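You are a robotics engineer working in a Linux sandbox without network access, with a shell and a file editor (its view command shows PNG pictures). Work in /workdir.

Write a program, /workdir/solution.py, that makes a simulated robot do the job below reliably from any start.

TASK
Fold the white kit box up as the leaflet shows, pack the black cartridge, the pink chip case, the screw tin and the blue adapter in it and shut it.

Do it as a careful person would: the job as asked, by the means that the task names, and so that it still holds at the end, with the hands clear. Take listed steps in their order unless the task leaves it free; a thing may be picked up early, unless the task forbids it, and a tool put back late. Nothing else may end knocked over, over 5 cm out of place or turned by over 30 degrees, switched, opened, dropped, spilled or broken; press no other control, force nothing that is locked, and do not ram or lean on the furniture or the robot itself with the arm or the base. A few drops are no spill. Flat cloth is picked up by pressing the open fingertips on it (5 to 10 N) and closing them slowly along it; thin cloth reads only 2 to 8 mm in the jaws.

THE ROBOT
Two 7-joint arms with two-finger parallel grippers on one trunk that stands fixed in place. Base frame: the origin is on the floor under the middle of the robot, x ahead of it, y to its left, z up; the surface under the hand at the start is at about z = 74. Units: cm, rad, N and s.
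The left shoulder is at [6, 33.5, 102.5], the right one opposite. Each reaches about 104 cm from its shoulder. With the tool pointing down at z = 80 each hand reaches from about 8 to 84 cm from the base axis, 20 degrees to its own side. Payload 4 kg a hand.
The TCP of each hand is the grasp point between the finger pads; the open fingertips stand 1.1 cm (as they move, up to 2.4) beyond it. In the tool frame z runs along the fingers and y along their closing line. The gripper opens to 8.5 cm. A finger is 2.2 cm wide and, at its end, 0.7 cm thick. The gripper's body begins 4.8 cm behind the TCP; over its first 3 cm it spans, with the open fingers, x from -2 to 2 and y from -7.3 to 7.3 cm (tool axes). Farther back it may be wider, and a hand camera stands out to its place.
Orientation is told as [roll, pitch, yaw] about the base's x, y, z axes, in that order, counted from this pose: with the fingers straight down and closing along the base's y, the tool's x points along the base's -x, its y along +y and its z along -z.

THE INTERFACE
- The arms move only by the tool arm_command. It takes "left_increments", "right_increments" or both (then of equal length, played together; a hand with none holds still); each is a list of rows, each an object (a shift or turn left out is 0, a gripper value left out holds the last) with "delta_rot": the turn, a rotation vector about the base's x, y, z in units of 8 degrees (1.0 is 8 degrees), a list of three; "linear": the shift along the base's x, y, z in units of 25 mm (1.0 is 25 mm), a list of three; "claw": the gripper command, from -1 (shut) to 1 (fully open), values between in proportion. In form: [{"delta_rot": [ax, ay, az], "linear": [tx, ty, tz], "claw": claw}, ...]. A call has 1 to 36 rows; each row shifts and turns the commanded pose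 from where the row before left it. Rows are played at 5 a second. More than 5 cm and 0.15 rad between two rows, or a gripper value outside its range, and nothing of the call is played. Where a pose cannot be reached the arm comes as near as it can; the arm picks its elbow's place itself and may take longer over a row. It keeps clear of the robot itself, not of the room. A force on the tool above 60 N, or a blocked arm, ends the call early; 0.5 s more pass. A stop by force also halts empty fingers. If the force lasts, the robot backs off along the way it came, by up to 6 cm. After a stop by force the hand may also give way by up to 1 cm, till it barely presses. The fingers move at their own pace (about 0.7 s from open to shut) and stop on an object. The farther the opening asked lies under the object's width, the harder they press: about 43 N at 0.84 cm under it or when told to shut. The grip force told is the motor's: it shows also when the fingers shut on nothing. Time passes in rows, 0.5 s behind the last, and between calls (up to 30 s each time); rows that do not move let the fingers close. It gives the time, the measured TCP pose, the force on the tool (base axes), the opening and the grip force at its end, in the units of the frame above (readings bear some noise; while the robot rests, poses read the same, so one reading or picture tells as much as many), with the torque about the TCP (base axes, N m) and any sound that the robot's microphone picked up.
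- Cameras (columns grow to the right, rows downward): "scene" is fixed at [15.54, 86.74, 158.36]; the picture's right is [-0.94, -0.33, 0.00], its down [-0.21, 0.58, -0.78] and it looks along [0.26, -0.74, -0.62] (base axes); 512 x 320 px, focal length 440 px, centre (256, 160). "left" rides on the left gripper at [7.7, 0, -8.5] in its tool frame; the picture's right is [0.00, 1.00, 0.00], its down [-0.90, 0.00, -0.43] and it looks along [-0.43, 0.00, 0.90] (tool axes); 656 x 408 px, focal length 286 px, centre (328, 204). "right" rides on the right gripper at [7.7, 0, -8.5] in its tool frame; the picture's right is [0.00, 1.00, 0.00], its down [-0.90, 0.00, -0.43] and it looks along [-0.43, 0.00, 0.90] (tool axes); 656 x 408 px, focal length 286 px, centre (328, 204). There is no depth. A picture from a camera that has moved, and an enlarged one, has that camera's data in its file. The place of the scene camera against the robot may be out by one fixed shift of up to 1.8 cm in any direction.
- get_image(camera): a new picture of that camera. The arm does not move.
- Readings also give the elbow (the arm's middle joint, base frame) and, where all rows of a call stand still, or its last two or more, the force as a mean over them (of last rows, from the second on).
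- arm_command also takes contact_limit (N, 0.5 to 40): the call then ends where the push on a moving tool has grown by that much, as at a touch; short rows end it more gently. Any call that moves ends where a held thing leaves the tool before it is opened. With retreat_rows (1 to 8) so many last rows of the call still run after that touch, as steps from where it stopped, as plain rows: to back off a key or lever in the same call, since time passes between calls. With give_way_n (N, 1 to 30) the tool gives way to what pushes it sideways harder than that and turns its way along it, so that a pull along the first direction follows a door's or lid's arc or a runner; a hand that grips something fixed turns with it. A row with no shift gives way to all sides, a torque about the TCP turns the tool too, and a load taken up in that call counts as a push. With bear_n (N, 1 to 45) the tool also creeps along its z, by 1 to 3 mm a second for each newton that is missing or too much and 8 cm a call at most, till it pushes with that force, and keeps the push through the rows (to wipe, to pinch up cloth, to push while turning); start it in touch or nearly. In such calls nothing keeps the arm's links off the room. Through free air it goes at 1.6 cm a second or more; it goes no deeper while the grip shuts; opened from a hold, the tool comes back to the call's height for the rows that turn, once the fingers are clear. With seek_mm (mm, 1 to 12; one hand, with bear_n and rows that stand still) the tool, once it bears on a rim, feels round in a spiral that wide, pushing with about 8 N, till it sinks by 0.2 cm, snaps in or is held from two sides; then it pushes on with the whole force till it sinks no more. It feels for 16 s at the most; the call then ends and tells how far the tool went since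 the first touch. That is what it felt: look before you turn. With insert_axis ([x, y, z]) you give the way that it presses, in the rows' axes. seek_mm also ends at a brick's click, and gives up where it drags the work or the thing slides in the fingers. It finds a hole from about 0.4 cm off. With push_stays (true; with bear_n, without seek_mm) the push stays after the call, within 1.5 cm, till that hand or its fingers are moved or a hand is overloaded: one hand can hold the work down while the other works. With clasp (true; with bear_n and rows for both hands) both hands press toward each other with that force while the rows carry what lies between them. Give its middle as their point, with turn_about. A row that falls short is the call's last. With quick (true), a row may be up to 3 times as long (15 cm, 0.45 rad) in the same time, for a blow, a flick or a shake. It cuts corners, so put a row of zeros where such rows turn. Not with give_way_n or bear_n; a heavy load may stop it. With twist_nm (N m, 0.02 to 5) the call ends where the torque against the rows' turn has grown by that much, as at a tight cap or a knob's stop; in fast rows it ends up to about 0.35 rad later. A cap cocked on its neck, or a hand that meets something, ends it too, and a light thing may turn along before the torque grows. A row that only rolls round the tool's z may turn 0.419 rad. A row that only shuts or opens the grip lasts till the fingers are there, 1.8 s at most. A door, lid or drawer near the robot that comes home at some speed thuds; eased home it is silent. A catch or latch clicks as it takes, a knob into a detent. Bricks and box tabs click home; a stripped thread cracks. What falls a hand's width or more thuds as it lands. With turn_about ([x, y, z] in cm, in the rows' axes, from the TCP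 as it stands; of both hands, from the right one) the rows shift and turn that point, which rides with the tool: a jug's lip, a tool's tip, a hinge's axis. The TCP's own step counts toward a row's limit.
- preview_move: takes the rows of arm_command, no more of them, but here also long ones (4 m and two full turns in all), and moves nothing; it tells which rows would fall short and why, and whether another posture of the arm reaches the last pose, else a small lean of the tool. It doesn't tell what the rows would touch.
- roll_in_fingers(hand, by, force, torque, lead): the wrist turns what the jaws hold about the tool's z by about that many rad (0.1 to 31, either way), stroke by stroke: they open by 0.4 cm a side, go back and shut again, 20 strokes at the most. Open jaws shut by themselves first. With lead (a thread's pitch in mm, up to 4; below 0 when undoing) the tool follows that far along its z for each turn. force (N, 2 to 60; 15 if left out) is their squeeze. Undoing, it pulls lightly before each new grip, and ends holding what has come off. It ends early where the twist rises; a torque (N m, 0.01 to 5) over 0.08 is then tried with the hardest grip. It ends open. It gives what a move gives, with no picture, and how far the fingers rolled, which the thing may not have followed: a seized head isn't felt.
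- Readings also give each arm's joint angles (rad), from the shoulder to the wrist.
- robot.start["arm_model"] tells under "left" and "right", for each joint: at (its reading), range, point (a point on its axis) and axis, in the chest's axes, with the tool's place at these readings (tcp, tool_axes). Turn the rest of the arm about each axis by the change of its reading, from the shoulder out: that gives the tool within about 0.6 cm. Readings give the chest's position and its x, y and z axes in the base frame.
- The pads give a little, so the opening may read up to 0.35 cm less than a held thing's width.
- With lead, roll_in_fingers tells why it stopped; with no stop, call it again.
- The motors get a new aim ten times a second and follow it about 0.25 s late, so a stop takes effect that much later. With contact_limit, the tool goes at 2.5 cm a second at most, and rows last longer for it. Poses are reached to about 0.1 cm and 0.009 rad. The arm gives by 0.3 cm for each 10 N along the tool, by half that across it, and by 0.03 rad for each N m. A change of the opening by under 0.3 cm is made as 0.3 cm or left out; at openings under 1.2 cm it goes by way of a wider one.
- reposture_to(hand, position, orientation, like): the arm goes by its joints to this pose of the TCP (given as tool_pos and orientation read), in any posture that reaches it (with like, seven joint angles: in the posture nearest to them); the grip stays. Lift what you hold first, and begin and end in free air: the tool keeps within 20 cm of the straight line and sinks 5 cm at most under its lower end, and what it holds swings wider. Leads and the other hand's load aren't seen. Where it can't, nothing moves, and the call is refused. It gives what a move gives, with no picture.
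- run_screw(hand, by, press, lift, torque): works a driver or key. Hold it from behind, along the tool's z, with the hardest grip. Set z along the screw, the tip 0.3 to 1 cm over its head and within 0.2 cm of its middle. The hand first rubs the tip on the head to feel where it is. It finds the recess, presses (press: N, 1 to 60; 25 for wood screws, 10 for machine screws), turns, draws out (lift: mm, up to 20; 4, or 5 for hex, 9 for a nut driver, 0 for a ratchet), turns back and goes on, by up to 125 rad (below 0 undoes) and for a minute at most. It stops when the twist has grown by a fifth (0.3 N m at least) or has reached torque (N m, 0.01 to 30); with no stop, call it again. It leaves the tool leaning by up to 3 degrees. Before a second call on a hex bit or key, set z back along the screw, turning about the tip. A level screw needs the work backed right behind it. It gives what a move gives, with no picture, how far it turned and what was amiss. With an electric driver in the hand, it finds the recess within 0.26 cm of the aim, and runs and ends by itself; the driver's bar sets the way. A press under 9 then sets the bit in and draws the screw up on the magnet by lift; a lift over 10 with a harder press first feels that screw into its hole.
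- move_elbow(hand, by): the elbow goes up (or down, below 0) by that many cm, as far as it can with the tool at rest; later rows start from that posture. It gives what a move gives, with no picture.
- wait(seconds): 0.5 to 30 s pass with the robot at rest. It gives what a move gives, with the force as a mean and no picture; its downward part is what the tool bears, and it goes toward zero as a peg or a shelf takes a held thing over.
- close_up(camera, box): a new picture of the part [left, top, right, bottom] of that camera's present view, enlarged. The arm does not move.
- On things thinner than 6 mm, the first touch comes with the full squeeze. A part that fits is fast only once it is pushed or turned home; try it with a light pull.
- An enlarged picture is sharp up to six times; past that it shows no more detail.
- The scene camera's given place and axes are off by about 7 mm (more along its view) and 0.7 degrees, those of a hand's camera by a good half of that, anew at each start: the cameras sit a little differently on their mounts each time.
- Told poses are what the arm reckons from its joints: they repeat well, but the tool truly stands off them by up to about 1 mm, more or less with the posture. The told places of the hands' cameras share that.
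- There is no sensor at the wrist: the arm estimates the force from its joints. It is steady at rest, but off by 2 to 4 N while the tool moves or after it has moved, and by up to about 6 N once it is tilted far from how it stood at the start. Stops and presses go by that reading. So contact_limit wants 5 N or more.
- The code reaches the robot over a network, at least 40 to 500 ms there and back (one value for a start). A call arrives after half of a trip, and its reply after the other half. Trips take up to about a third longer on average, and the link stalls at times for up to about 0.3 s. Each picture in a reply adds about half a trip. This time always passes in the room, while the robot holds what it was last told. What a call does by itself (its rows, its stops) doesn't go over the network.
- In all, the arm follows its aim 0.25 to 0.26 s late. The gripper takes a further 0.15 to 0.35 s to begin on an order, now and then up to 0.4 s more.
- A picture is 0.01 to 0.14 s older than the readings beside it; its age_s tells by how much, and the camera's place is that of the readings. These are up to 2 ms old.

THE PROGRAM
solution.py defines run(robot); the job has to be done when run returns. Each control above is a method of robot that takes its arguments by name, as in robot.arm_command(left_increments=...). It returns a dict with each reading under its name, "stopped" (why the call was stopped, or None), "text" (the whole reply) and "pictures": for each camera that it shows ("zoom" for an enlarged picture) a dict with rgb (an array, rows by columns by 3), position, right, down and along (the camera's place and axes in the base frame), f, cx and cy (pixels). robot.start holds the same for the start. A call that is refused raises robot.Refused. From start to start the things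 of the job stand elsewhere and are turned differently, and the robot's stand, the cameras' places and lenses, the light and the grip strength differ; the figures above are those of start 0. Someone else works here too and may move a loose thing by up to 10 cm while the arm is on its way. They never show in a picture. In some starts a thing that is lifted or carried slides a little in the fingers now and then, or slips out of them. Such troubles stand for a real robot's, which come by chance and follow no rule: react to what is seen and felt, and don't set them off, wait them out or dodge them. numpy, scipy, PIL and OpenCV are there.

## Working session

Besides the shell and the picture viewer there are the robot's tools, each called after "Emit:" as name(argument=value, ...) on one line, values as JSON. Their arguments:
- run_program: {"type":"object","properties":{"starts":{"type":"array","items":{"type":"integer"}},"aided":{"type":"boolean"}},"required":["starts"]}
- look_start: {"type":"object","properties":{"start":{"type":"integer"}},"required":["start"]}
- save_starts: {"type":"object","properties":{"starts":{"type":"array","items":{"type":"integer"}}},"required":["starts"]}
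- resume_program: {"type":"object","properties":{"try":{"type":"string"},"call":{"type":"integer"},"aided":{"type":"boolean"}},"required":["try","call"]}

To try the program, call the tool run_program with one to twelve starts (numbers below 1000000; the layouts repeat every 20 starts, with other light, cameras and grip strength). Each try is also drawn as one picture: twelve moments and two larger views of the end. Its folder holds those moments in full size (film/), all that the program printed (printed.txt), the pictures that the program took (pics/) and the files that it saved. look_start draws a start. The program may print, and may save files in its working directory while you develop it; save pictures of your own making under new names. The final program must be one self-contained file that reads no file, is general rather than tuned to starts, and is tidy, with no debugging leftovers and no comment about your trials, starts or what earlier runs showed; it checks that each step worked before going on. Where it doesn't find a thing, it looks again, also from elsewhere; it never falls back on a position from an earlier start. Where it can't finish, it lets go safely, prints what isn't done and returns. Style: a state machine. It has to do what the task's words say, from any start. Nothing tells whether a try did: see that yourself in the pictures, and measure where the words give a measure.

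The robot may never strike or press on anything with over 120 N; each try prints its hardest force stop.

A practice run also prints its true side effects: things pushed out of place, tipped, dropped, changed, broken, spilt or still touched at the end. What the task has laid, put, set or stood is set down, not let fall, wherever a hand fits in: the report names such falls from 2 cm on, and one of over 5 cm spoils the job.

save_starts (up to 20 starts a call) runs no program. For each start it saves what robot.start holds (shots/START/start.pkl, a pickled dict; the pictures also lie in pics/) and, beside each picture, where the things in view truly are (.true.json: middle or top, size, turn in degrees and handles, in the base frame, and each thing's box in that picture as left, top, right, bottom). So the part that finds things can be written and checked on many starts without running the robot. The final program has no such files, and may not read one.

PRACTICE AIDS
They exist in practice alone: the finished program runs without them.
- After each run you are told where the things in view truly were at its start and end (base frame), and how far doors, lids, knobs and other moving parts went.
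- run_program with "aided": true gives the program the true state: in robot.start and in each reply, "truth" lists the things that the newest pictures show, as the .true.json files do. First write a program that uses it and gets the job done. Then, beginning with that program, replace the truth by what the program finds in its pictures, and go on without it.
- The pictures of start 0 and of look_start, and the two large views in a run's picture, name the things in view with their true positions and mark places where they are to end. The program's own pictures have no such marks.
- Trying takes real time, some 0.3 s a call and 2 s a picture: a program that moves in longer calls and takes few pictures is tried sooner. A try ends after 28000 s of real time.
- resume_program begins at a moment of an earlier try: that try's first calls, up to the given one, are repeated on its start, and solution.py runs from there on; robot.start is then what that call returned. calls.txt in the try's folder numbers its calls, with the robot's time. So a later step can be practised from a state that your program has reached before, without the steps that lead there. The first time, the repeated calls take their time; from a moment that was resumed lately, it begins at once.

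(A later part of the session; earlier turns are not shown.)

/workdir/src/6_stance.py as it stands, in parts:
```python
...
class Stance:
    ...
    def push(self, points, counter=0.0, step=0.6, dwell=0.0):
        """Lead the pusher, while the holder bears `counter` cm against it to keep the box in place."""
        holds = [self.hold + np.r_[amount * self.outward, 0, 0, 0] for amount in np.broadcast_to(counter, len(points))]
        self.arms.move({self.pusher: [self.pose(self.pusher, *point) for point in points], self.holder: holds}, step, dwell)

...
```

```bash
cd /workdir && cat src/5_plan.py src/6_stance.py
```

```text
# ------------------------------------------------------------------------------------ planning

HOVER = 12.0            # fingertips travel at this height while the lid is down
HIGH_HOVER = 22.0       # and at this one while it is up
ARM_ROOM = 12.0         # between the middle lines of the two arms

# A job for both hands on one line: the line's origin (u, v) and direction in the box frame, then pairs of
# poses (distance along the line, height, lean, distance to its left) of the pushing hand and of the holding one.
LINES = {'front wall': ((0, 0, 180), [((18.7, HOVER, 0), (-4.6, HOVER, 0)), ((19.5, 0, 0), (-4.6, 0, 20)),
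                                      ((12, 5, 0), (-4.6, 0, 20)), ((3.2, 2, 0), (-4.6, 0, 20)),
                                      ((7, HOVER, 0), (-4.6, HOVER, 20))]),
         'lid flap': ((FLAP_U, 0, 0), [((5.6, HOVER, 0), (-9.6, HOVER, 0)), ((5.8, 0, 0), (-9.6, 0, 20)),
                                       ((0, 2, 0), (-9.6, 0, 20))]),
         'lid': ((0, 0, 0), [((30, HOVER, 0), (-8, HOVER, 0)), ((30, 0, 0), (-7.8, 4, 30)), ((15.5, 2, 35), (-7.8, 4, 30)),
                             ((15.3, 12, 25), (-7.8, 4, 30))]),
         'shutting': ((0, 0, 0), [((18, HIGH_HOVER, 0), (-9, HIGH_HOVER, 0)), ((15.4, 4, 35), (-7.8, 4, 30)),
                                  ((7.5, 5, 10), (-7, 5, 0))])}
for _side in HANDS:
    _foot = (0, SIDE[_side] * FLOOR_V, SIDE[_side] * 90)
    LINES[_side + ' side'] = (_foot, [((6.5, HOVER, 0), (-9.3, HOVER, 0)), ((6.6, 0, 0), (-9.2, 0, 25)),
                                      ((-1.5, 2, 0), (-9.2, 0, 25))])
    LINES[_side + ' ears'] = (_foot, [((4.1, HOVER, 0), (-9.3, HOVER, 0))] + [
        ((along, z, 8, end * across), (-9.2, 0, 25)) for end in (1, -1) for along, z, across in ((3.4, 8, 10.3), (1, 1.4, 11.4),
                                                                                                 (-3.9, 1.4, 8))])
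    LINES[_side + ' lid wing'] = ((20, SIDE[_side] * LID_V, SIDE[_side] * 90), [
        ((5.6, HOVER, 0), (-9.6, HOVER, 0)), ((5.8, 0, 0), (-9.6, 0, 20)), ((-1.5, 1, 0), (-9.6, 0, 20))])
TRAY_LINES = ('left ears', 'right ears', 'front wall')
LID_LINES = ('left lid wing', 'right lid wing', 'lid flap', 'lid', 'packing', 'shutting')
GATES = [(-2.5, 14.5), (-2.5, -14.5), (-13.0, 0.0)]     # where a part may be lifted to go over a wall

# Areas are lists of rectangles (u from, u to, half width).
TRAY_AREA = [(-11, 13, 10.3)]
LID_AREA = [(12, 25, 12.5), (25, 29.5, 8.5)]
BLANK_AREA = [(-17.5, 13, 13.5)] + LID_AREA
SIDE_FINGER_AREA = [(-1.8, 1.8, 16.6)]
FRONT_FINGER_AREA = [(-20.3, -16, 2)]
LID_FINGER_AREA = [(5, 15, 12.5), (18.2, 21.8, 15.4), (29, 33, 2.2)]
HAND_AREA = [(-6, 1, 18), (29, 36, 4)]      # to be kept clear of things that are not the job's


def line_pose(box_pose, line, along, z, lean=0.0, across=0.0, facing=0.0):
    """The pose of a shut hand on a line, its camera standing out along it (or back, with facing 180)."""
    box_pose = np.asarray(box_pose, float)
    point = placed(box_pose, placed(line, (along, across, z)))
    azimuth = box_pose[..., 2] + line[2] + facing
    return np.concatenate([point, np.stack([azimuth, lean + 0 * azimuth, 0 * azimuth], -1)], -1)


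def footprint(box):
    return TRAY_AREA + LID_AREA * int(box.lid_down()) if box.front_locked() else BLANK_AREA


def area_points(area, spacing=2.0):
    grids = [np.meshgrid(np.linspace(first, last, int((last - first) / spacing) + 2),
                         np.linspace(-half, half, int(2 * half / spacing) + 2)) for first, last, half in area]
    return np.concatenate([np.stack(grid, -1).reshape(-1, 2) for grid in grids])


def area_distance(area, points):
    """From points (u, v) to the nearest of an area's rectangles."""
    u, v = points[..., 0], np.abs(points[..., 1])
    return np.min([np.hypot(np.maximum(np.maximum(first - u, u - last), 0), np.maximum(v - half, 0))
                   for first, last, half in area], 0)


def part_outline(name, pose):
    """Points round a part's top; its pose's turn is the direction of its length."""
    width, size, height = PARTS[name][0]
    ring = heading(np.arange(0, 361, 45.0))
    if name != ROUND_PART:
        ring = np.round(ring)
    return placed(pose, along_path(np.c_[ring * [size / 2, width / 2], np.full(9, height)], 1.0))


def clearance(poses, points, held=0.0):
    """Least room between these points and an upright hand that comes down into each of these poses.

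    `held` is the length of a part between the fingers.
    """
    poses = np.atleast_2d(poses)[:, None]
    x, y = np.moveaxis(local(poses[..., [0, 1, 3]], points), -1, 0)
    y, half, rise = np.abs(y), poses[..., 5] / 2, points[:, 2] - poses[..., 2]
    # from which height on, x from and to, half width
    solids = [(-0.1, -FINGER, FINGER, half + 1.3), (2.8, -2, 2, half + 2.3), (5.5, -2, 2, 7.3), (10, -5.3, 10.3, 4.6)]
    solids += [(-0.7, -held / 2, held / 2, half + 0.45)] * (held > 0)
    room = [np.where(rise > z, np.maximum(np.maximum(first - x, x - last), y - wide), 99) for z, first, last, wide in solids]
    return np.min(room, (0, 2))


def follow_part(grip, name, part):
    """A planned grip, moved to where the part is now seen."""
    turn = 0 if name == ROUND_PART else wrap(part[2] - grip[3], 90)
    return altered(grip, x=part[0], y=part[1], azimuth=grip[3] + turn)


class Planner:
    """Chooses hands, grips, ways and places by what the arms can reach and by what stands about."""

    def __init__(self, arms, box, parts, table):
        self.arms, self.box, self.parts, self.table = arms, box, parts, table

    def effort(self, box_pose, name):
        """How awkward a job is with the left hand pushing, and with the right."""
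        if name == 'packing':
            poses = np.array([line_pose(box_pose, (*slot, 180), 0, 6) for _, slot in PARTS.values()])
            return np.array([sum(self.arms.strain(hand, poses).max(0) for hand in HANDS)] * 2)
        line, pairs = LINES[name]
        costs = []
        for pusher in HANDS:
            holder = OTHER[pusher]
            poses = {hand: np.array([line_pose(box_pose, line, *key, facing=facing) for key in keys])
                     for hand, keys, facing in zip((pusher, holder), zip(*pairs), (0, 180))}
            crossing = (wrist_of(poses['right'][1]) - wrist_of(poses['left'][1]))[..., 1]
            costs.append(sum(self.arms.strain(hand, poses[hand]).max(0) for hand in HANDS)
                         + 2 * np.maximum(ARM_ROOM - room_between(poses).min(0), 0)
                         + 0.2 * np.maximum(crossing - 4, 0) + 0.002 * crossing)
        return np.array(costs)

    def pusher(self, name):
        return HANDS[self.effort(self.box.pose, name).argmin()]

    def awkwardness(self, hand, poses):
        return np.max(self.arms.strain(hand, poses) + 0.05 * np.maximum(35 - roll_room(hand, poses), 0))

    def in_the_way(self, name, goal, finger_area):
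        """Whether a loose part lies where the box slides to its goal, or where the fingers then work."""
        box, outline = self.box, part_outline(name, self.parts[name])

        def touches(area, pose):
            return area_distance(area, local(pose[..., None, :], outline)).min(-1) < 0.1
        slides = length(goal - box.pose) > 0
        passed = [touches(footprint(box), box.pose + share * (goal - box.pose)) & slides for share in (0.25, 0.5, 0.75, 1)]
        return np.any(passed + [touches(area, goal) for area in [finger_area] if area], 0) & (not box.holds(self.parts[name]))

    def box_pose(self, lines, finger_area):
        """The pose nearest to the box's own in which these lines are in easy reach and have room."""
        box = self.box
        if all(self.effort(box.pose, name).min() < 1 for name in lines):
            return box.pose
        steps = np.meshgrid(np.arange(-21, 12.1, 1.5), np.arange(-22, 22.1, 2.0), np.arange(-84, 84.1, 7.0))
        steps = np.stack(steps, -1).reshape(-1, 3)
        goals = box.pose + steps
        stays = length(steps) == 0
        cost = 0.1 * length(steps[:, :2]) + 0.04 * np.abs(steps[:, 2]) - stays
        cost += 3 * sum(np.maximum(self.effort(goals, name).min(0) - 0.5 - 0.5 * stays, 0) for name in lines)
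        feet = box.points()
        feet = feet[feet[:, 2] < 0.5][::6, :2]
        cost += 5 * np.maximum(self.table.front - placed(goals[:, None], feet)[..., 0].min(1), 0) * ~stays
        cost += sum(4.0 * self.in_the_way(name, goals, finger_area) for name in self.parts)
        best = np.union1d(np.argsort(cost)[:1500], np.flatnonzero(stays))
        covered = [(goals[best], footprint(box) + HAND_AREA[:1 + box.lid_down()] * int(box.front_locked())),
                   (box.pose + steps[best] / 2, footprint(box))]
        cost = cost[best] + sum(0.7 * self.table.taken(placed(poses[:, None], area_points(area))).sum(1)
                                for poses, area in covered)
        cost, best = np.sort(cost)[:40], best[np.argsort(cost)[:40]]
        cost += [self.awkwardness(*self.slide(goal)[:2]) for goal in goals[best]] * ~stays[best]
        return goals[best[cost.argmin()]]

    def slide(self, goal):
        """The hand that takes the box by a wall, its poses on the way to the goal, and its opening when shut."""
        if self.box.front_locked():
            walls, gap = [(FRONT_RIM[0], 0, 90)], 0.85
        else:
            walls, gap = [(0, SIDE[side] * FLOOR_V, 0) for side in HANDS], 0.1
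        poses = np.linspace(self.box.pose, goal, 6)
        options = [(hand, line_pose(poses, wall, 0, 2.6, facing=facing)) for hand, wall, facing in product(HANDS, walls, (0, 180))]
        hand, path = min(options, key=lambda option: self.awkwardness(*option) - 0.002 * SIDE[option[0]] * option[1][0, 1])
        path[:, 5] = 3.8
        return hand, path, gap

    def obstacles(self, name):
        """Points on all that stands near a part or the box, but for that part."""
        box, things = self.box, self.table.things
        near = np.minimum(length(things[:, :2] - self.parts[name][:2]), length(things[:, :2] - box.pose[:2])) < 25
        return np.concatenate([placed(box.pose, box.points()), things[near]]
                              + [part_outline(other, part) for other, part in self.parts.items() if other != name])

    def way(self, name, hand, grip, goals, points):
        """The best way between these points on which a held part gets low over the table to one of the goals: (cost, poses)."""
        (u, v), pose = local(self.box.pose, grip), self.box.pose
        back = 36 if self.box.lid_down() else 21
        front = -14 if self.box.front_locked() else -23
        detours = [[]] + [detour for side in (1, -1) for detour in (
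            [(u, 15 * side)], [(u, 20 * side)], [(back, 19 * side)], [(front, 15 * side)],
            [(back, v), (back, 19 * side)], [(front, v), (front, 15 * side)])]
        options = []
        for goal, detour, lift in product(goals, detours, (1.0, 2.7)):
            corners = [grip[:2]] + [placed(pose, corner) for corner in detour] + [goal]
            way = np.array([altered(grip, x=x, y=y, z=grip[2] + lift) for x, y in corners])
            options.append((self.awkwardness(hand, way) + 0.02 * length(np.diff(corners, axis=0)).sum() + 0.2 * (lift - 1), way))
        best = np.inf, None
        for cost, way in sorted(options, key=lambda option: option[0]):
            if cost < best[0]:
                cost += 5 * max(0.8 - clearance(along_path(way, 2)[1:], points, PARTS[name][0][1]).min(), 0)
                best = min(best, (cost, way), key=lambda option: option[0])
        return best

    def gates(self):
        return placed(self.box.pose, GATES)

    def grip(self, name, goals, for_packing):
        """The best way to take a part that is to go to one of these goals: (cost, hand, pose, width gripped)."""
        box, part, size, points = self.box, self.parts[name], PARTS[name][0], self.obstacles(name)
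        options = []
        for offset in range(0, 360, 30 if name == ROUND_PART else 180 if for_packing else 90):
            width = size[offset // 90 % 2]
            grips = [np.r_[part[:2], GRIP_HEIGHT, part[2] + offset, 0, width + spare] for spare in (2.2, 1.3)]
            rooms = np.minimum(clearance(grips, points), 0.6)
            for hand, lean in product(HANDS, (0,) if for_packing else (0, -15, -30, 15)):
                grip = grips[rooms.argmax()] + [0, 0, FINGER * abs(sin(lean)), 0, lean, 0]
                cost = 10 * (0.6 - rooms.max()) + 0.1 * abs(lean) + 0.02 * max(SIDE[hand] * (box.pose[1] - part[1]), 0)
                cost += for_packing * (self.awkwardness(hand, line_pose(box.pose, (*PARTS[name][1], 180), 0, 6))
                                       + 0.001 * abs(wrap(grip[3] - box.pose[2] - 180)))
                options.append((cost, self.awkwardness(hand, grip), hand, grip, width))
        best = np.inf,
        for cost, least, hand, grip, width in sorted(options, key=lambda option: option[0] + option[1])[:10]:
            if cost + least < best[0]:
                cost += self.way(name, hand, altered(grip, gap=width - 0.9), goals, points)[0]
                best = min(best, (cost, hand, grip, width), key=lambda option: option[0])
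        return best

    def slot(self, name):
        """The part's place in the box: its own, or the nearest one with room if that is taken."""
        (width, size, _), slot = PARTS[name]
        pose = self.box.pose
        spots = slot + np.stack(np.meshgrid(np.arange(-7, 7.1, 0.25), np.arange(-8, 8.1, 0.25)), -1).reshape(-1, 2)
        spots = spots[(np.abs(spots[:, 0] - 0.3) + size / 2 < 6.2) & (np.abs(spots[:, 1]) + width / 2 < 5.6)]
        poses = np.c_[placed(pose, spots), np.tile([GRIP_HEIGHT + CARD, pose[2] + 180, 0, width], (len(spots), 1))]
        others = [part_outline(other, part) for other, part in self.parts.items() if other != name]
        room = clearance(poses, np.concatenate(others), size) if others else 1
        return poses[np.argmin(length(spots - slot) + 10 * np.maximum(0.6 - room, 0)), :2]

    def parking(self, name, goal):
        """The nearest free spot for a part, clear of the work that is still to come with the box at this goal."""
        box, part = self.box, self.parts[name]
        offsets = np.stack(np.meshgrid(*[np.arange(-30, 30.1, 1.0)] * 2), -1).reshape(-1, 2)
        spots = part[:2] + offsets
        fingers = LID_FINGER_AREA + (SIDE_FINGER_AREA + FRONT_FINGER_AREA) * (not box.front_locked())
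        room = [area_distance(footprint(box), local(pose, spots)) for pose in np.linspace(box.pose, goal, 5)]
        room += [area_distance(fingers, local(goal, spots)), spots[:, 0] - self.table.front + 1]
        room += [length(spots - pose[:2]) - 5 for other, pose in self.parts.items() if other != name]
        cost = length(offsets) + 30 * np.maximum(4.5 - np.min(room, 0), 0)
        cost += 10 * self.table.taken(spots[:, None] + area_points([(-4, 4, 4)])).sum(1)
        cost += 20 * (local(goal, spots)[:, 1] * local(box.pose, part)[1] < 0)
        cost += 10 * np.min([self.arms.strain(hand, np.c_[spots + [2, 0], np.zeros((len(spots), 4))]) for hand in HANDS], 0)
        return spots[cost.argmin()]


# ------------------------------------------------------------------------------------- folding

def rim(size, angle):
    """(along, z) of a panel's outer face, `size` from its crease, at this angle."""
    return size * heading(angle) + CARD / 2 * heading(angle - 90) + [0, CARD / 2]


class Stance:
    """Both hands, shut, on a line across a crease: one pushes from outside, one holds the box.

    A hand is led by the lower edge of the face that it turns to the other hand, through points
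    (distance along the line, height, lean, distance to the left of the line).
    """

    def __init__(self, arms, box, name, pusher):
        self.arms, self.box, self.line = arms, box, LINES[name][0]
        self.pusher, self.holder = pusher, OTHER[pusher]
        self.frame = box.pose.copy()
        self.shift = self.ground = 0.0      # what the pusher has felt of the true edge and table
        self.hold = self.idle = None

    @property
    def outward(self):
        return np.r_[heading(self.frame[2] + self.line[2]), 0]

    def pose(self, hand, along, z, lean=0.0, across=0.0):
        sign = 1 if hand == self.pusher else -1
        z = max(z - FINGER * sin(lean), FINGER * abs(sin(lean)) - 0.03) + self.ground * (sign > 0)
        return line_pose(self.frame, self.line, along + self.shift + sign * FINGER * cos(lean), z, lean, across,
                         90 - 90 * sign)

    def lead(self, hand, points, step=0.6, dwell=0.0):
        self.arms.move({hand: [self.pose(hand, *point) for point in points]}, step, dwell)

    def push(self, points, counter=0.0, step=0.6, dwell=0.0):
        """Lead the pusher, while the holder bears `counter` cm against it to keep the box in place."""
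        holds = [self.hold + np.r_[amount * self.outward, 0, 0, 0] for amount in np.broadcast_to(counter, len(points))]
        self.arms.move({self.pusher: [self.pose(self.pusher, *point) for point in points], self.holder: holds}, step, dwell)

    def lag(self):
        """How far the pusher is kept outside the place that it was sent to."""
        return (self.arms.tip(self.pusher) - self.arms.pose[self.pusher][:3]) @ self.outward

    def load(self, hand):
        return self.arms.force(hand) - self.idle[hand]

    def approach(self, pusher_at, holder_at, height=HOVER):
        goals = {self.pusher: self.pose(self.pusher, pusher_at, height), self.holder: self.pose(self.holder, holder_at, height)}
        self.arms.travel(goals, height, np.mean([goal[1] for goal in goals.values()]))

    def descend(self, pusher_point, holder_point):
        """Come down to these points, in the box's frame as it has last been seen."""
        self.frame = self.box.pose.copy()
        paths = {hand: [self.pose(hand, *point)] for hand, point in ((self.pusher, pusher_point), (self.holder, holder_point))}
        self.arms.move({hand: [altered(path[0], z=path[0][2] + 4)] for hand, path in paths.items()}, step=3.0)
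        if self.arms.move(paths, step=0.5, dwell=0.2, touch=14):
            raise Trouble('a hand met something on its way down')
        self.idle = {hand: self.arms.force(hand) for hand in HANDS}

    def bear_down(self, force, pusher_at=None):
        """Press the box onto the table with the holder; the pusher feels for the table meanwhile."""
        now = self.arms.pose[self.holder]
        touching = CARD + FINGER * sin(now[4])
        self.hold = altered(now, z=touching - force / 19)
        paths = {self.holder: [self.hold]}
        if pusher_at is not None:
            paths[self.pusher] = [altered(self.pose(self.pusher, pusher_at, 0), z=-0.3)]
        self.arms.move(paths, step=0.5, dwell=0.4)
        felt = self.load(self.holder)[2]
        if felt < 0.4 * force:
            raise Trouble('the holding hand does not bear on the box')
        self.hold[2] = touching - force / 19 * np.clip(force / felt, 0.75, 1.5)
        if pusher_at is not None:
            self.ground = min(self.arms.tip(self.pusher)[2], 0.15)
            if self.arms.tip(self.pusher)[2] > 0.3:
                raise Trouble('the pushing hand stands on something')

    def feel_edge(self, edge):
        """Slide the pusher against the blank's edge and take over where it really is."""
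        for depth in (0.7, 1.3):
            self.push([(edge + 0.8, 0), (edge - depth, 0)], [0, 0.4], step=0.4, dwell=0.2)
            if self.lag() > 0.35:
                self.shift += self.lag() - depth
                return
        raise Trouble('the edge of the blank is not where it was seen')

    def lift_edge(self, crease, size, angle, depth, dwell):
        """Press against the edge of a flat panel and take it up by friction. Tells whether it was felt to the end."""
        self.push([(crease + size - depth, 0)], 0.55 * depth, step=0.4, dwell=0.2)
        self.push([rim(size, a) + [crease - depth, -0.05] for a in np.linspace(0, angle, 9)[1:]], 0.5 * depth,
                  step=0.5, dwell=dwell)
        carried = self.lag() > 0.3
        self.push([rim(size, 0.8 * angle) + [crease + 0.2, 0], rim(size, 0.4 * angle) + [crease + 1.1, 0],
                   (crease + size + 1.1, 0)], step=0.9)
        return carried

    def fold(self, size, angle, over, dwell, depth):
        """Fold a panel up from its present angle, and so far over that it springs back to its place."""
        if angle < 12:
            self.feel_edge(size)
            self.lift_edge(0, size, 40, depth, 0.8)
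            angle = 16
        low = size * sin(16)
        angles = np.linspace(min(angle, 85), 90, 8)
        firm = np.interp(angles, [30, 70], [1.0, 0.4])
        start = rim(size, angles[0]) - [0, low]
        self.push([start + [0.6, 0]] + [rim(size, a) - [f, low] for a, f in zip(angles, firm)], np.r_[0, firm / 2])
        self.push([rim(size - low, a) for a in np.linspace(100, over, 6)], dwell=dwell)
        self.push([rim(size - low, a) for a in np.linspace(over, 100, 4)] + [(2.8, size - 0.7), (2.8, 8)], step=1.2)

    def fold_ear(self, end, side_angle):
        """Swing in the ear at one end (1 or -1) of a standing side."""
        def behind(angle, height=1.45):
            reach, normal = np.interp(angle, [60, 130], [4.3, 3.7]), np.abs(heading(angle))
            clear = CARD / 2 + max(normal @ [FINGER, 0.65], normal @ [0.72, 1.25])
            along = 1.3 * cos(side_angle) - reach * sin(angle) + clear * cos(angle)
            return along - FINGER, height, 8, end * (EAR_U + reach * cos(angle) + clear * sin(angle))
        self.push([behind(-25, 8), behind(-25, 8), behind(-25, 2)], step=3.5)
        self.push([behind(a) for a in np.linspace(0, 147, 11)], step=1.3, dwell=2.4)
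        self.push([behind(a) for a in np.linspace(125, 50, 4)] + [behind(50, 8)], step=2.2)

    def curl_front_wall(self):
        """Raise the front wall, with its inner half curled over ahead of it."""
        size = WALL + WALL_TOP + INNER_WALL
        if self.box.front_edge_height() < 1.3:
            self.feel_edge(FLOOR_U + size)
            if not any(self.lift_edge(FLOOR_U, size, 24, depth, 1.6) for depth in (1.4, 1.7, 2.0)):
                raise Trouble('the edge of the front wall slips off the finger')
        self.push([(FLOOR_U + size, 0), (FLOOR_U + size - 0.8, 0)], [0, 0.5], step=0.4, dwell=0.2)
        # front wall's angle, curl, reach on the inner wall, depth of the push
        keys = [(0, 20, 2.0, 0.9), (0, 30, 2.4, 0.9), (0, 40, 2.6, 0.9), (0, 50, 2.6, 0.9), (2, 60, 2.6, 0.7),
                (4, 70, 2.6, 0.7), (8, 78, 2.6, 0.7), (15, 80, 2.6, 0.5), (25, 82, 2.6, 0.5), (35, 84, 2.6, 0.5),
                (45, 85, 2.6, 0.2), (55, 86, 2.6, 0.2), (65, 87, 2.6, 0.2), (75, 88, 2.6, 0.2)]
        for group in (keys[:4], keys[4:7], keys[7:10], keys[10:]):
            depth = group[0][3]
            self.push([np.array(curl_point(*key[:3])) - [depth, 0] for key in group], 0.7 * (depth - 0.2), dwell=0.2)
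        self.push([(5.0, 5.2)], step=0.5)

    def right_front_wall(self):
        """Stand up a curled front wall that has sprung back, and slide over its top."""
        self.push([(12, 2.6), (9, 3.4), (7.4, 3.9)], 0.2, dwell=0.2)
        for point in ((7.2, 4.5), (6.8, 4.7), (6.2, 4.7), (5.0, 4.6)):
            self.push([point], 0.2, step=0.3, dwell=0.2)

    def lock_front_wall(self):
        """Turn the inner wall down over the ears and draw it forward until its tabs snap in."""
        def draw(points, counter, step, dwell):
            self.push([(along - 2 * FINGER, z, -lean) for along, z, lean in points], -counter, step, dwell)
        draw([(7.2, 4.3, 0)], 0, 0.5, 0.4)
        draw([(7.2, 4.45, 0), (4.7, 4.4, 0), (4.3, 3.2, 0), (4.4, 2.0, 0)], 0.1, 0.6, 0.2)
        self.hold[2] -= 0.45
        draw([(4.9, 1.1, 0), (5.4, 0.7, 0)], 0.6, 0.5, 0.8)
        draw([(6.2, 0.65, 4)], 0.9, 0.3, 0.6)
        clicks, ground = self.arms.clicks, self.ground
        for more in (0.0, 0.4, 0.8):
            for along, counter in ((7.0, 1.2), (7.8, 1.5), (8.4, 1.7), (9.0, 1.85)):
                draw([(along + more, 0.65, 8)], counter + more / 3, 0.3, 0.6)
                rise = self.arms.tip(self.pusher)[2] - self.arms.pose[self.pusher][2]
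                self.ground = ground - 0.6 * max(rise, 0)
            self.ground = ground
            draw([(5.5, 0.7, 8)], 0.3, 0.5, 0.2)
            if self.arms.clicks >= clicks + 2:
                break
        self.hold[2] += 0.45
        draw([(5.0, 7.0, 0), (8.1, 5.5, 0)], 0.3, 1.0, 0.2)
        draw([(8.1, 3.8, 0)], 0.3, 0.3, 0.6)
        draw([(8.1, 8.0, 0)], 0.0, 1.0, 0.0)

    def brace(self):
        """Set the holder on the front wall's rim, so that the tray neither slides nor tips."""
        self.lead(self.holder, [(-6.85, 4.95, 30), (-6.35, 3.95, 30)], step=0.5, dwell=0.4)
        if self.load(self.holder)[2] < 8:
            raise Trouble('the bracing hand has missed the front wall')

    def release_brace(self):
        self.lead(self.holder, [(-7.25, 5.15, 30), (-8.5, 7.0, 25), (-11.5, 8.0, 5)], step=1.0)

    def raise_lid(self):
        """Lift the lid by its edge, then crease its own fold and the back wall's from behind."""
        def go(points, step=0.6, dwell=0.0):
            self.lead(self.pusher, [(*point, lean) for point, lean in points], step, dwell)

        def edge(angle, lean, drop, depth=0.0):
            return lid_point(0.15 * angle, 0.85 * angle, LID + 0.15) - drop * heading(90 - lean) - [depth, 0], lean
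        go([((FLAP_U + 3, 0), 0), ((FLAP_U - 0.3, 0), 0)], dwell=0.2)
        go([edge(angle, 0, 0.3, 0.5) for angle in (5, 10, 15, 20, 25)], 0.7)
        go([edge(35, 0, 0.4, 0.4), edge(45, 5, 0.6, 0.3)], 0.7)
        go([edge(52, 15, 1.5), edge(60, 28, 1.8)] + [(lid_point(8, lid, 12), 35) for lid in (62, 69)], 1.0, 0.2)
        go([(lid_point(back, 76 - back, reach), 35) for back, reach in ((6, 9), (4, 6), (2, 3), (1, 1.3))], 1.0, 0.2)
        go([(lid_point(back, lid, 1.3) - [0.3, 0], 35) for back, lid in ((10, 68), (20, 62), (30, 58), (42, 55), (55, 52))],
           dwell=1.6)
        go([(lid_point(35, 45, 1.3), 35), ((12.6, 3), 35), ((12.6, 1.3), 35)], 0.8)
        go([(lid_point(back, 0, -0.8) - [0.5, 0], lean) for back, lean in ((30, 35), (45, 35), (60, 30), (75, 20), (90, 10))],
           dwell=3.0)
        go([(lid_point(70, 0, -0.8), 20), (lid_point(50, 0, -0.8), 35), ((16, 4), 35), ((17, 12), 20)], 1.0)

    def bring_lid_over(self, back, lid):
        """Push the lid over next to its crease until the back wall stands, and bear on that corner."""
        def go(points, step=0.6, dwell=0.0):
            self.lead(self.pusher, [(*point, lean) for point, lean in points], step, dwell)
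        go([(lid_point(back, lid, 1) + [2, 0.3], 35), (lid_point(back, lid + 6, 1), 35)], 0.8)
        keys = ((55, 48, 0.3, 35), (62, 48, 0.3, 32), (70, 48, 0.3, 30), (80, 52, 0.4, 30), (90, 52, 0.4, 30))
        go([(lid_point(b, max(l, lid), 1) - [depth, 0], lean) for b, l, depth, lean in keys if b > back], dwell=0.4)
        go([(lid_point(90, 60, 1.6) - [0.3, 0], 30)], 0.3, 0.4)
        self.roll_lid(60)

    def roll_lid(self, lid):
        """Tilt the pusher, whose end lies flat across the lid's crease, and with it the lid."""
        self.lead(self.pusher, [(*(lid_point(90, lid, 1.6) - [0.5, 1.25]), 90 - lid)], 0.4, 0.4)

    def tuck_flap(self, rest):
        """With the holder, bend the flap in by its edge; rubbing along that edge lets the lid slide down."""
        tips = [flap_point(72, flap, FLAP) for flap in np.linspace(rest, 106, 5)]
        points = [(u + CARD / 2, max(z - 0.8, FRONT_RIM[1] + 0.35)) for u, z in tips]
        self.lead(self.holder, [np.add(points[0], [-1.5, 0])] + points, 0.5, 0.2)
        self.roll_lid(83)
        u, z = points[-1]
        self.lead(self.holder, [(u, z, 0, 2.0), (u - 0.3, z, 0, -1.0), (-7.5, 5.4, 0, -1.0), (-8, 9)], 0.5)

    def press_lid(self):
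        self.lead(self.holder, [(-3.5, 9), (-3.5, 6), (-3.5, 4.2)], dwell=2.0)
        self.lead(self.pusher, [(7, 6.5, 30), (8, HOVER, 15)], 0.8, 0.4)
        self.lead(self.holder, [(-3.5, 7), (-6, HOVER)], dwell=2.0)
```

```bash
cd /workdir && cat src/7_job.py; cat v/pk.py v/ev.py v/mm.py
```

```text
# ------------------------------------------------------------------------------------- the job

class Job:
    """The state machine. Each state does its step and names the next; `decide` goes by what is seen."""

    ATTEMPTS = {'move a part aside': 10, 'fold a side': 7, 'fold ears': 6, 'roll the front wall': 4, 'slide the box': 6,
                'fold a wing': 6, 'fold the flap': 4, 'raise the lid': 4, 'pack a part': 16, 'shut the lid': 4,
                'survey': 8, 'recover': 16}
    # For each step: the lines that have to be in reach, and where the fingers need room.
    NEEDS = {'fold a side': ((), SIDE_FINGER_AREA), 'fold ears': (TRAY_LINES, []),
             'roll the front wall': (TRAY_LINES[2:], FRONT_FINGER_AREA), 'fold a wing': (LID_LINES, LID_FINGER_AREA),
             'fold the flap': (LID_LINES[2:], LID_FINGER_AREA), 'raise the lid': (LID_LINES[3:], LID_FINGER_AREA),
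             'pack a part': (LID_LINES[4:], []), 'shut the lid': (LID_LINES[5:], [])}

    def __init__(self, robot):
        self.arms = Arms(robot)
        self.box = Box()
        self.eyes = Eyes(robot, self.arms, self.box)
        self.parts = self.eyes.parts
        self.plan = Planner(self.arms, self.box, self.parts, self.eyes.table)
        self.subject = None         # the panel, side, part or goal that the present state works on
        self.held = None            # (hand, part, width) while a part is in the fingers
        self.tried = dict.fromkeys([*self.ATTEMPTS, *PANELS], 0)
        self.states = {'survey': self.survey, 'decide': self.decide, 'recover': self.recover,
                       'move a part aside': self.move_aside, 'fold a side': self.fold_side, 'fold ears': self.fold_ears,
                       'roll the front wall': self.roll_front_wall, 'slide the box': self.slide_box,
                       'fold a wing': self.fold_wing, 'fold the flap': self.fold_flap, 'raise the lid': self.raise_lid,
                       'pack a part': self.pack, 'shut the lid': self.shut}

    def run(self):
        state = 'survey'
        while state != 'done':
            if state in self.ATTEMPTS:
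                self.tried[state] += 1
                if self.tried[state] > self.ATTEMPTS[state]:
                    return self.give_up(state)
            try:
                state = self.states[state]()
            except Trouble as trouble:
                print(f'{state}: {trouble}')
                state = 'survey' if state == 'recover' else 'recover'
        self.arms.lift(HIGH_HOVER)
        print('The box is folded, packed and shut.')

    # ---- what is seen, and what follows from it

    @property
    def height(self):
        return HIGH_HOVER if self.box.top() > HOVER - 3 else HOVER

    def packed(self, name):
        return name in self.parts and self.box.holds(self.parts[name])

    def survey(self):
        self.arms.lift(HIGH_HOVER)
        self.eyes.survey()
        return 'decide'

    def recover(self):
        self.let_go()
        self.arms.lift(self.height)
        self.eyes.look(dict(self.box.angle))
        return 'decide'

    def next_step(self):
        """The first step of the leaflet that is still to be done, and its subject."""
        angle, box = self.box.angle, self.box
        if not box.front_locked():
            for side in HANDS:
                if angle[side + ' side'] < 72:
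                    return 'fold a side', side
            for side in HANDS[::-1]:
                if min(angle[side + ' front ear'], angle[side + ' back ear']) < 68:
                    return 'fold ears', side
            return 'roll the front wall', None
        if box.lid_down():
            for side in HANDS:
                if angle[side + ' lid wing'] < 84:
                    return 'fold a wing', side
            if angle['lid flap'] < 44:
                return 'fold the flap', None
        if angle['back wall'] < 38:
            return 'raise the lid', None
        for name in PARTS:
            if not self.packed(name):
                return 'pack a part', name
        return 'done' if box.is_shut() else 'shut the lid', None

    def decide(self):
        """Choose the next step, but first make room for it and bring the box within reach."""
        state, self.subject = self.next_step()
        if state == 'done':
            return state
        lines, finger_area = self.NEEDS[state]
        goal = self.plan.box_pose(lines, finger_area)
        blocking = [name for name in self.parts if self.plan.in_the_way(name, goal, finger_area)]
        if state == 'pack a part' and self.subject in self.parts:
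            costs = [self.plan.grip(self.subject, self.plan.gates(), packing)[0] for packing in (True, False)]
            blocking += [self.subject] * int(costs[0] > max(costs[1] + 1, 4))
        if blocking:
            self.subject = blocking[0], goal
            return 'move a part aside'
        if length(goal - self.box.pose) > 0:
            self.subject = goal
            return 'slide the box'
        return state

    def confirm(self, pose, shift=1.5, hands=HANDS):
        """Look whether the box still lies where it was taken to be."""
        self.eyes.look(hands=hands)
        if length(self.box.pose[:2] - pose[:2]) > shift or abs(wrap(self.box.pose[2] - pose[2])) > 4 * shift:
            raise Trouble('the box is no longer where it was')

    # ---- folding

    def stance_for(self, name):
        return Stance(self.arms, self.box, name, self.plan.pusher(name))

    def take_stance(self, name, pusher_at, holder_at, lean, force, pusher_z=0.0):
        stance = self.stance_for(name)
        stance.approach(pusher_at, holder_at)
        self.confirm(stance.frame)
        stance.descend((pusher_at, max(pusher_z, 1.0)), (holder_at, 1.8, lean))
        stance.bear_down(force, None if pusher_z else pusher_at)
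        self.confirm(stance.frame, 0.8, [stance.pusher])
        return stance

    def leave(self, expected):
        """Lift both hands and look at the creases that have been worked on."""
        self.arms.lift(HOVER)
        self.eyes.look(expected)
        return 'decide'

    def fold(self, name, size, holder, depth, over, dwell, rest):
        """Fold a panel at the blank's rim; each new attempt presses harder against its edge."""
        stance = self.take_stance(name, size + 1, *holder)
        depth += 0.25 * min(self.tried[name], 2)
        self.tried[name] += 1
        stance.fold(size, self.box.angle[name], over, dwell, depth)
        return self.leave({name: rest})

    def fold_side(self):
        return self.fold(self.subject + ' side', SIDE_HEIGHT, (-8.2, 25, 28), depth=1.5, over=157, dwell=4.0, rest=82)

    def fold_ears(self):
        side = self.subject
        stance = self.take_stance(side + ' ears', 3.0, -8.2, 25, 22, pusher_z=6.0)
        for end, ear in ((SIDE[side], ' front ear'), (-SIDE[side], ' back ear')):
            if self.box.angle[side + ear] < 68:
                stance.fold_ear(end, self.box.angle[side + ' side'])
        return self.leave({side + ' side': 80, side + ' front ear': 82, side + ' back ear': 82})

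    def roll_front_wall(self):
        stance = self.take_stance('front wall', FLOOR_U + WALL + WALL_TOP + INNER_WALL + 1, -3.5, 20, 28)
        if self.box.angle['front wall'] > 40 and self.box.angle['wall top'] + self.box.angle['inner wall'] > 100:
            stance.right_front_wall()
        else:
            stance.curl_front_wall()
        stance.lock_front_wall()
        return self.leave(LOCKED)

    def fold_wing(self):
        return self.fold(self.subject + ' lid wing', WING, (-8.5, 20, 24), depth=1.3, over=172, dwell=3.0, rest=94)

    def fold_flap(self):
        """The flap is creased only lightly: its spring against the front wall keeps the lid shut."""
        return self.fold('lid flap', FLAP, (-8.5, 20, 24), depth=1.3, over=102, dwell=0.2, rest=52)

    def raise_lid(self):
        stance = self.stance_for('lid')
        stance.approach(FLAP_U + 3.4, -6.85)
        self.confirm(stance.frame)
        stance.descend((FLAP_U + 3.4, 1.0), (-6.85, 6.1, 30))
        stance.brace()
        stance.raise_lid()
        stance.release_brace()
        return self.leave({'back wall': 47, 'lid': 36})

    def shut(self):
        stance = self.stance_for('shutting')
        stance.approach(17, -8, HIGH_HOVER)
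        self.confirm(stance.frame)
        stance.descend((14.5, 4.6, 35), (-6.85, 6.1, 30))
        stance.brace()
        self.confirm(stance.frame, 0.8, [stance.holder])
        stance.bring_lid_over(self.box.angle['back wall'], self.box.angle['lid'])
        stance.release_brace()
        stance.roll_lid(72)
        self.box.angle.update({'back wall': 90, 'lid': 72})
        self.confirm(stance.frame, 1.5, [stance.holder])
        stance.tuck_flap(self.box.angle['lid flap'])
        self.eyes.look({'lid': 83, 'lid flap': 95})
        stance.press_lid()
        return self.leave(SHUT)

    def slide_box(self):
        """Take the box by a standing wall and slide it over the table."""
        arms, start = self.arms, self.box.pose.copy()
        hand, path, gap = self.plan.slide(self.subject)
        arms.travel({hand: altered(path[0], z=self.height)}, self.height, start[1])
        self.confirm(start, 0.8)
        if arms.move({hand: [path[0]]}, step=0.5, touch=10):
            raise Trouble('the fingers met something on their way down')
        arms.set_gap(hand, gap)
        arms.move({hand: [altered(pose, gap=gap) for pose in path]}, step=1.0, turn=2.5, dwell=0.4)
        arms.set_gap(hand, path[-1][5])
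        arms.lift(self.height)
        self.box.pose = np.array(self.subject)
        self.eyes.look()
        return 'decide'

    # ---- the parts

    def pick(self, name, goals, for_packing):
        """Go to a part, look at it once more from close by, take it and bring it low over the table to one of the goals."""
        arms, height = self.arms, self.height
        _, hand, grip, width = self.plan.grip(name, goals, for_packing)
        arms.travel({hand: altered(grip, z=height)}, height, self.box.pose[1])
        arms.move({hand: [altered(grip, z=7.0)]}, dwell=0.2)
        self.eyes.look(hands=[hand])
        if name not in self.eyes.in_sight:
            raise Trouble(f'the {name} is not in sight')
        planned, grip = grip, follow_part(grip, name, self.parts[name])
        if length(grip[:2] - planned[:2]) > 2 or abs(wrap(grip[3] - planned[3])) > 15:
            raise Trouble(f'the {name} is no longer where it was')
        arms.move({hand: [altered(grip, z=3.8)]}, step=2.0)
        if arms.move({hand: [grip]}, step=0.5, touch=10):
            raise Trouble(f'the fingers came down on something beside the {name}')
        arms.set_gap(hand, width - 1.0)
        self.held = hand, name, width
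        if length(self.eyes.note_hold(hand, name) - grip[:2]) > 0.7:
            raise Trouble(f'the {name} is not gripped by its middle')
        self.carry(self.plan.way(name, hand, arms.pose[hand], goals, self.plan.obstacles(name))[1])
        return hand

    def carry(self, path):
        hand, name, width = self.held
        if self.arms.gap(hand) > width - 0.6:
            self.arms.move({hand: path}, step=2.0, dwell=0.2)
        if abs(self.arms.gap(hand) - width + 0.1) > 0.4:
            raise Trouble(f'the {name} is not in the fingers')

    def set_down(self):
        """Lower what is held until it bears, open the fingers a little and draw them out."""
        arms, (hand, name, width) = self.arms, self.held
        pose = arms.pose[hand]
        self.parts[name] = np.r_[pose[:2], pose[3] + 90 * (width > PARTS[name][0][0])]
        if arms.gap(hand) > width - 0.6:
            lowest = GRIP_HEIGHT + FINGER * abs(sin(pose[4])) + CARD * self.packed(name) - 0.2
            arms.move({hand: [altered(pose, z=lowest)]}, step=0.5, dwell=0.2, touch=8, exact=False)
            arms.set_gap(hand, max(arms.gap(hand), width) + 0.8)
        self.held = None
        arms.move({hand: [altered(arms.pose[hand], z=max(arms.pose[hand][2], 3.5))]}, step=1.0, exact=False)

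    def move_aside(self):
        name, goal = self.subject
        hand = self.pick(name, [self.plan.parking(name, goal)], False)
        self.set_down()
        return self.look_back(hand)

    def pack(self):
        name, arms, box = self.subject, self.arms, self.box
        if name not in self.parts:
            print(f'The {name} is not in sight.')
            return 'survey'
        hand = self.pick(name, self.plan.gates(), True)
        gate = arms.pose[hand]
        turn = arms.roll_to(hand, altered(gate, azimuth=box.pose[2] + 180))
        self.carry([altered(gate, azimuth=gate[3] + share * turn) for share in (0.5, 1)])
        self.confirm(box.pose.copy(), 3, [hand])
        if self.eyes.has_slid(hand):
            raise Trouble(f'the {name} has slid in the fingers')
        slot = self.plan.slot(name)
        over = altered(arms.pose[hand], z=GRIP_HEIGHT + FRONT_RIM[1] + 0.6)
        self.carry([over, altered(over, x=slot[0], y=slot[1], azimuth=box.pose[2] + 180)])
        self.confirm(box.pose.copy(), 0.7, [hand])
        self.set_down()
        return self.look_back(hand)

    def look_back(self, hand):
        self.arms.lift(self.height, [hand])
        self.eyes.look(hands=[hand])
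        return 'decide'

    # ---- the end

    def let_go(self):
        """Set down whatever a hand holds, and open a hand that is shut on the box."""
        if self.held:
            self.set_down()
        for hand in HANDS:
            if 0 < self.arms.pose[hand][5] < 1:
                self.arms.set_gap(hand, 3.0)

    def give_up(self, state):
        try:
            self.let_go()
            self.arms.lift(HIGH_HOVER)
        except Trouble as trouble:
            print(f'The hands could not be drawn back: {trouble}')
        if self.box.pose is None:
            print('Not done: the box was not found, so nothing is folded, packed or shut.')
            return
        missing = [name for name in PARTS if not self.packed(name)]
        print(f"Not done: gave up at '{state}'. The next step would be to {self.next_step()[0]}; "
              f"not packed: {', '.join(missing) or 'nothing'}; the lid is {'' if self.box.is_shut() else 'not '}shut.")


def run(robot):
    Job(robot).run()
import sys,glob,pickle,json,numpy as np
from PIL import Image
sys.path.insert(0,'/workdir')
def short(n): return n.replace('white kit box','').strip() or 'box'
def frames(run):
    """one dict per picture: cam, pic (lazy rgb), reading (last arm reading), truth (accumulated), live (in view now), state, call"""
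    d=f'/workdir/runs/{run}'; L=pickle.load(open(d+'/log.pkl','rb')); fs=sorted(glob.glob(d+'/pics/*.png'))
    T={}; out=[]; k=0; reading=None
    for e in L:
        live={short(t['name']):t for t in e.get('truth') or []}; T.update(live)
        if 'left_tool_pos' in e: reading=e
        for c in sorted(e['pictures']):
            assert fs[k].endswith(c+'.png'),(fs[k],c)
            out.append(dict(i=k,cam=c,file=fs[k],pic=dict(e['pictures'][c]),reading=reading,truth=dict(T),live=live,state=e['state'],call=e['call'])); k+=1
    return out
def pic(f): return dict(f['pic'],rgb=np.array(Image.open(f['file']).convert('RGB')))
def shot(n):
    s=pickle.load(open(f'/workdir/shots/{n}/start.pkl','rb')); T={}
    for f in glob.glob(f'/workdir/shots/{n}/pics/*.true.json'):
        d=json.load(open(f)); d=d if isinstance(d,list) else d.get('things',d)
        for t in d: T[short(t['name'])]=t
    return s,T
def proj(p,X):
    Q=(np.asarray(X,float)-p['position'])@np.array([p['right'],p['down'],p['along']]).T
    return Q[...,:2]/Q[...,2:]*p['f']+[p['cx'],p['cy']]
import sys; sys.path.insert(0,'/workdir/v'); sys.path.insert(0,'/workdir')
from pk import *
import glob
exec(''.join(open(f).read() for f in sorted(glob.glob('/workdir/src/[1-7]_*.py'))))
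np.set_printoptions(precision=2,suppress=True,linewidth=220)
class FakeArms(Arms):
    def __init__(s,reading): s.reading=reading
def tbox(T):
    b=Box(); t=T['box']; b.pose=np.array([*t['centre'][:2],t['yaw']+90.])
    for n in PANELS:
        if n in T: b.angle[n]=T[n]['now']
    return b
import sys,glob
from PIL import Image,ImageDraw
# mm.py run cols scale idx...
fs=sorted(glob.glob(f'/workdir/runs/{sys.argv[1]}/pics/*.png')); c=int(sys.argv[2]); k=float(sys.argv[3]); I=[int(a) for a in sys.argv[4:]]
w,h=int(656*k),int(408*k); W=Image.new('RGB',(w*c,h*((len(I)+c-1)//c)))
for j,i in enumerate(I):
    im=Image.open(fs[i]).resize((w,h),Image.LANCZOS); ImageDraw.Draw(im).text((4,4),f"{i} {fs[i].split('/')[-1]}",fill=(0,255,255)); W.paste(im,(w*(j%c),h*(j//c)))
W.save('/workdir/v/a.png')
```

```bash
cd /workdir && python3 - <<'E'
p='src/6_stance.py'; s=open(p).read()
a=s.index("        self.push([(12, 2.6), (9, 3.4), (7.4, 3.9)]"); b=s.index("    def lock_front_wall")
s=s[:a]+"""        self.push([(12, 2.6), (9, 3.4), (7.4, 3.9)], 0.2, dwell=0.2)
        self.push([(7.3, 4.6), (6.9, 5.1), (6.0, 5.15), (5.0, 5.2)], 0.2, step=0.3, dwell=0.2)

"""+s[b:]
open(p,'w').write(s)
E
V=0 ./build stub && echo ok
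```

```text
ok
```

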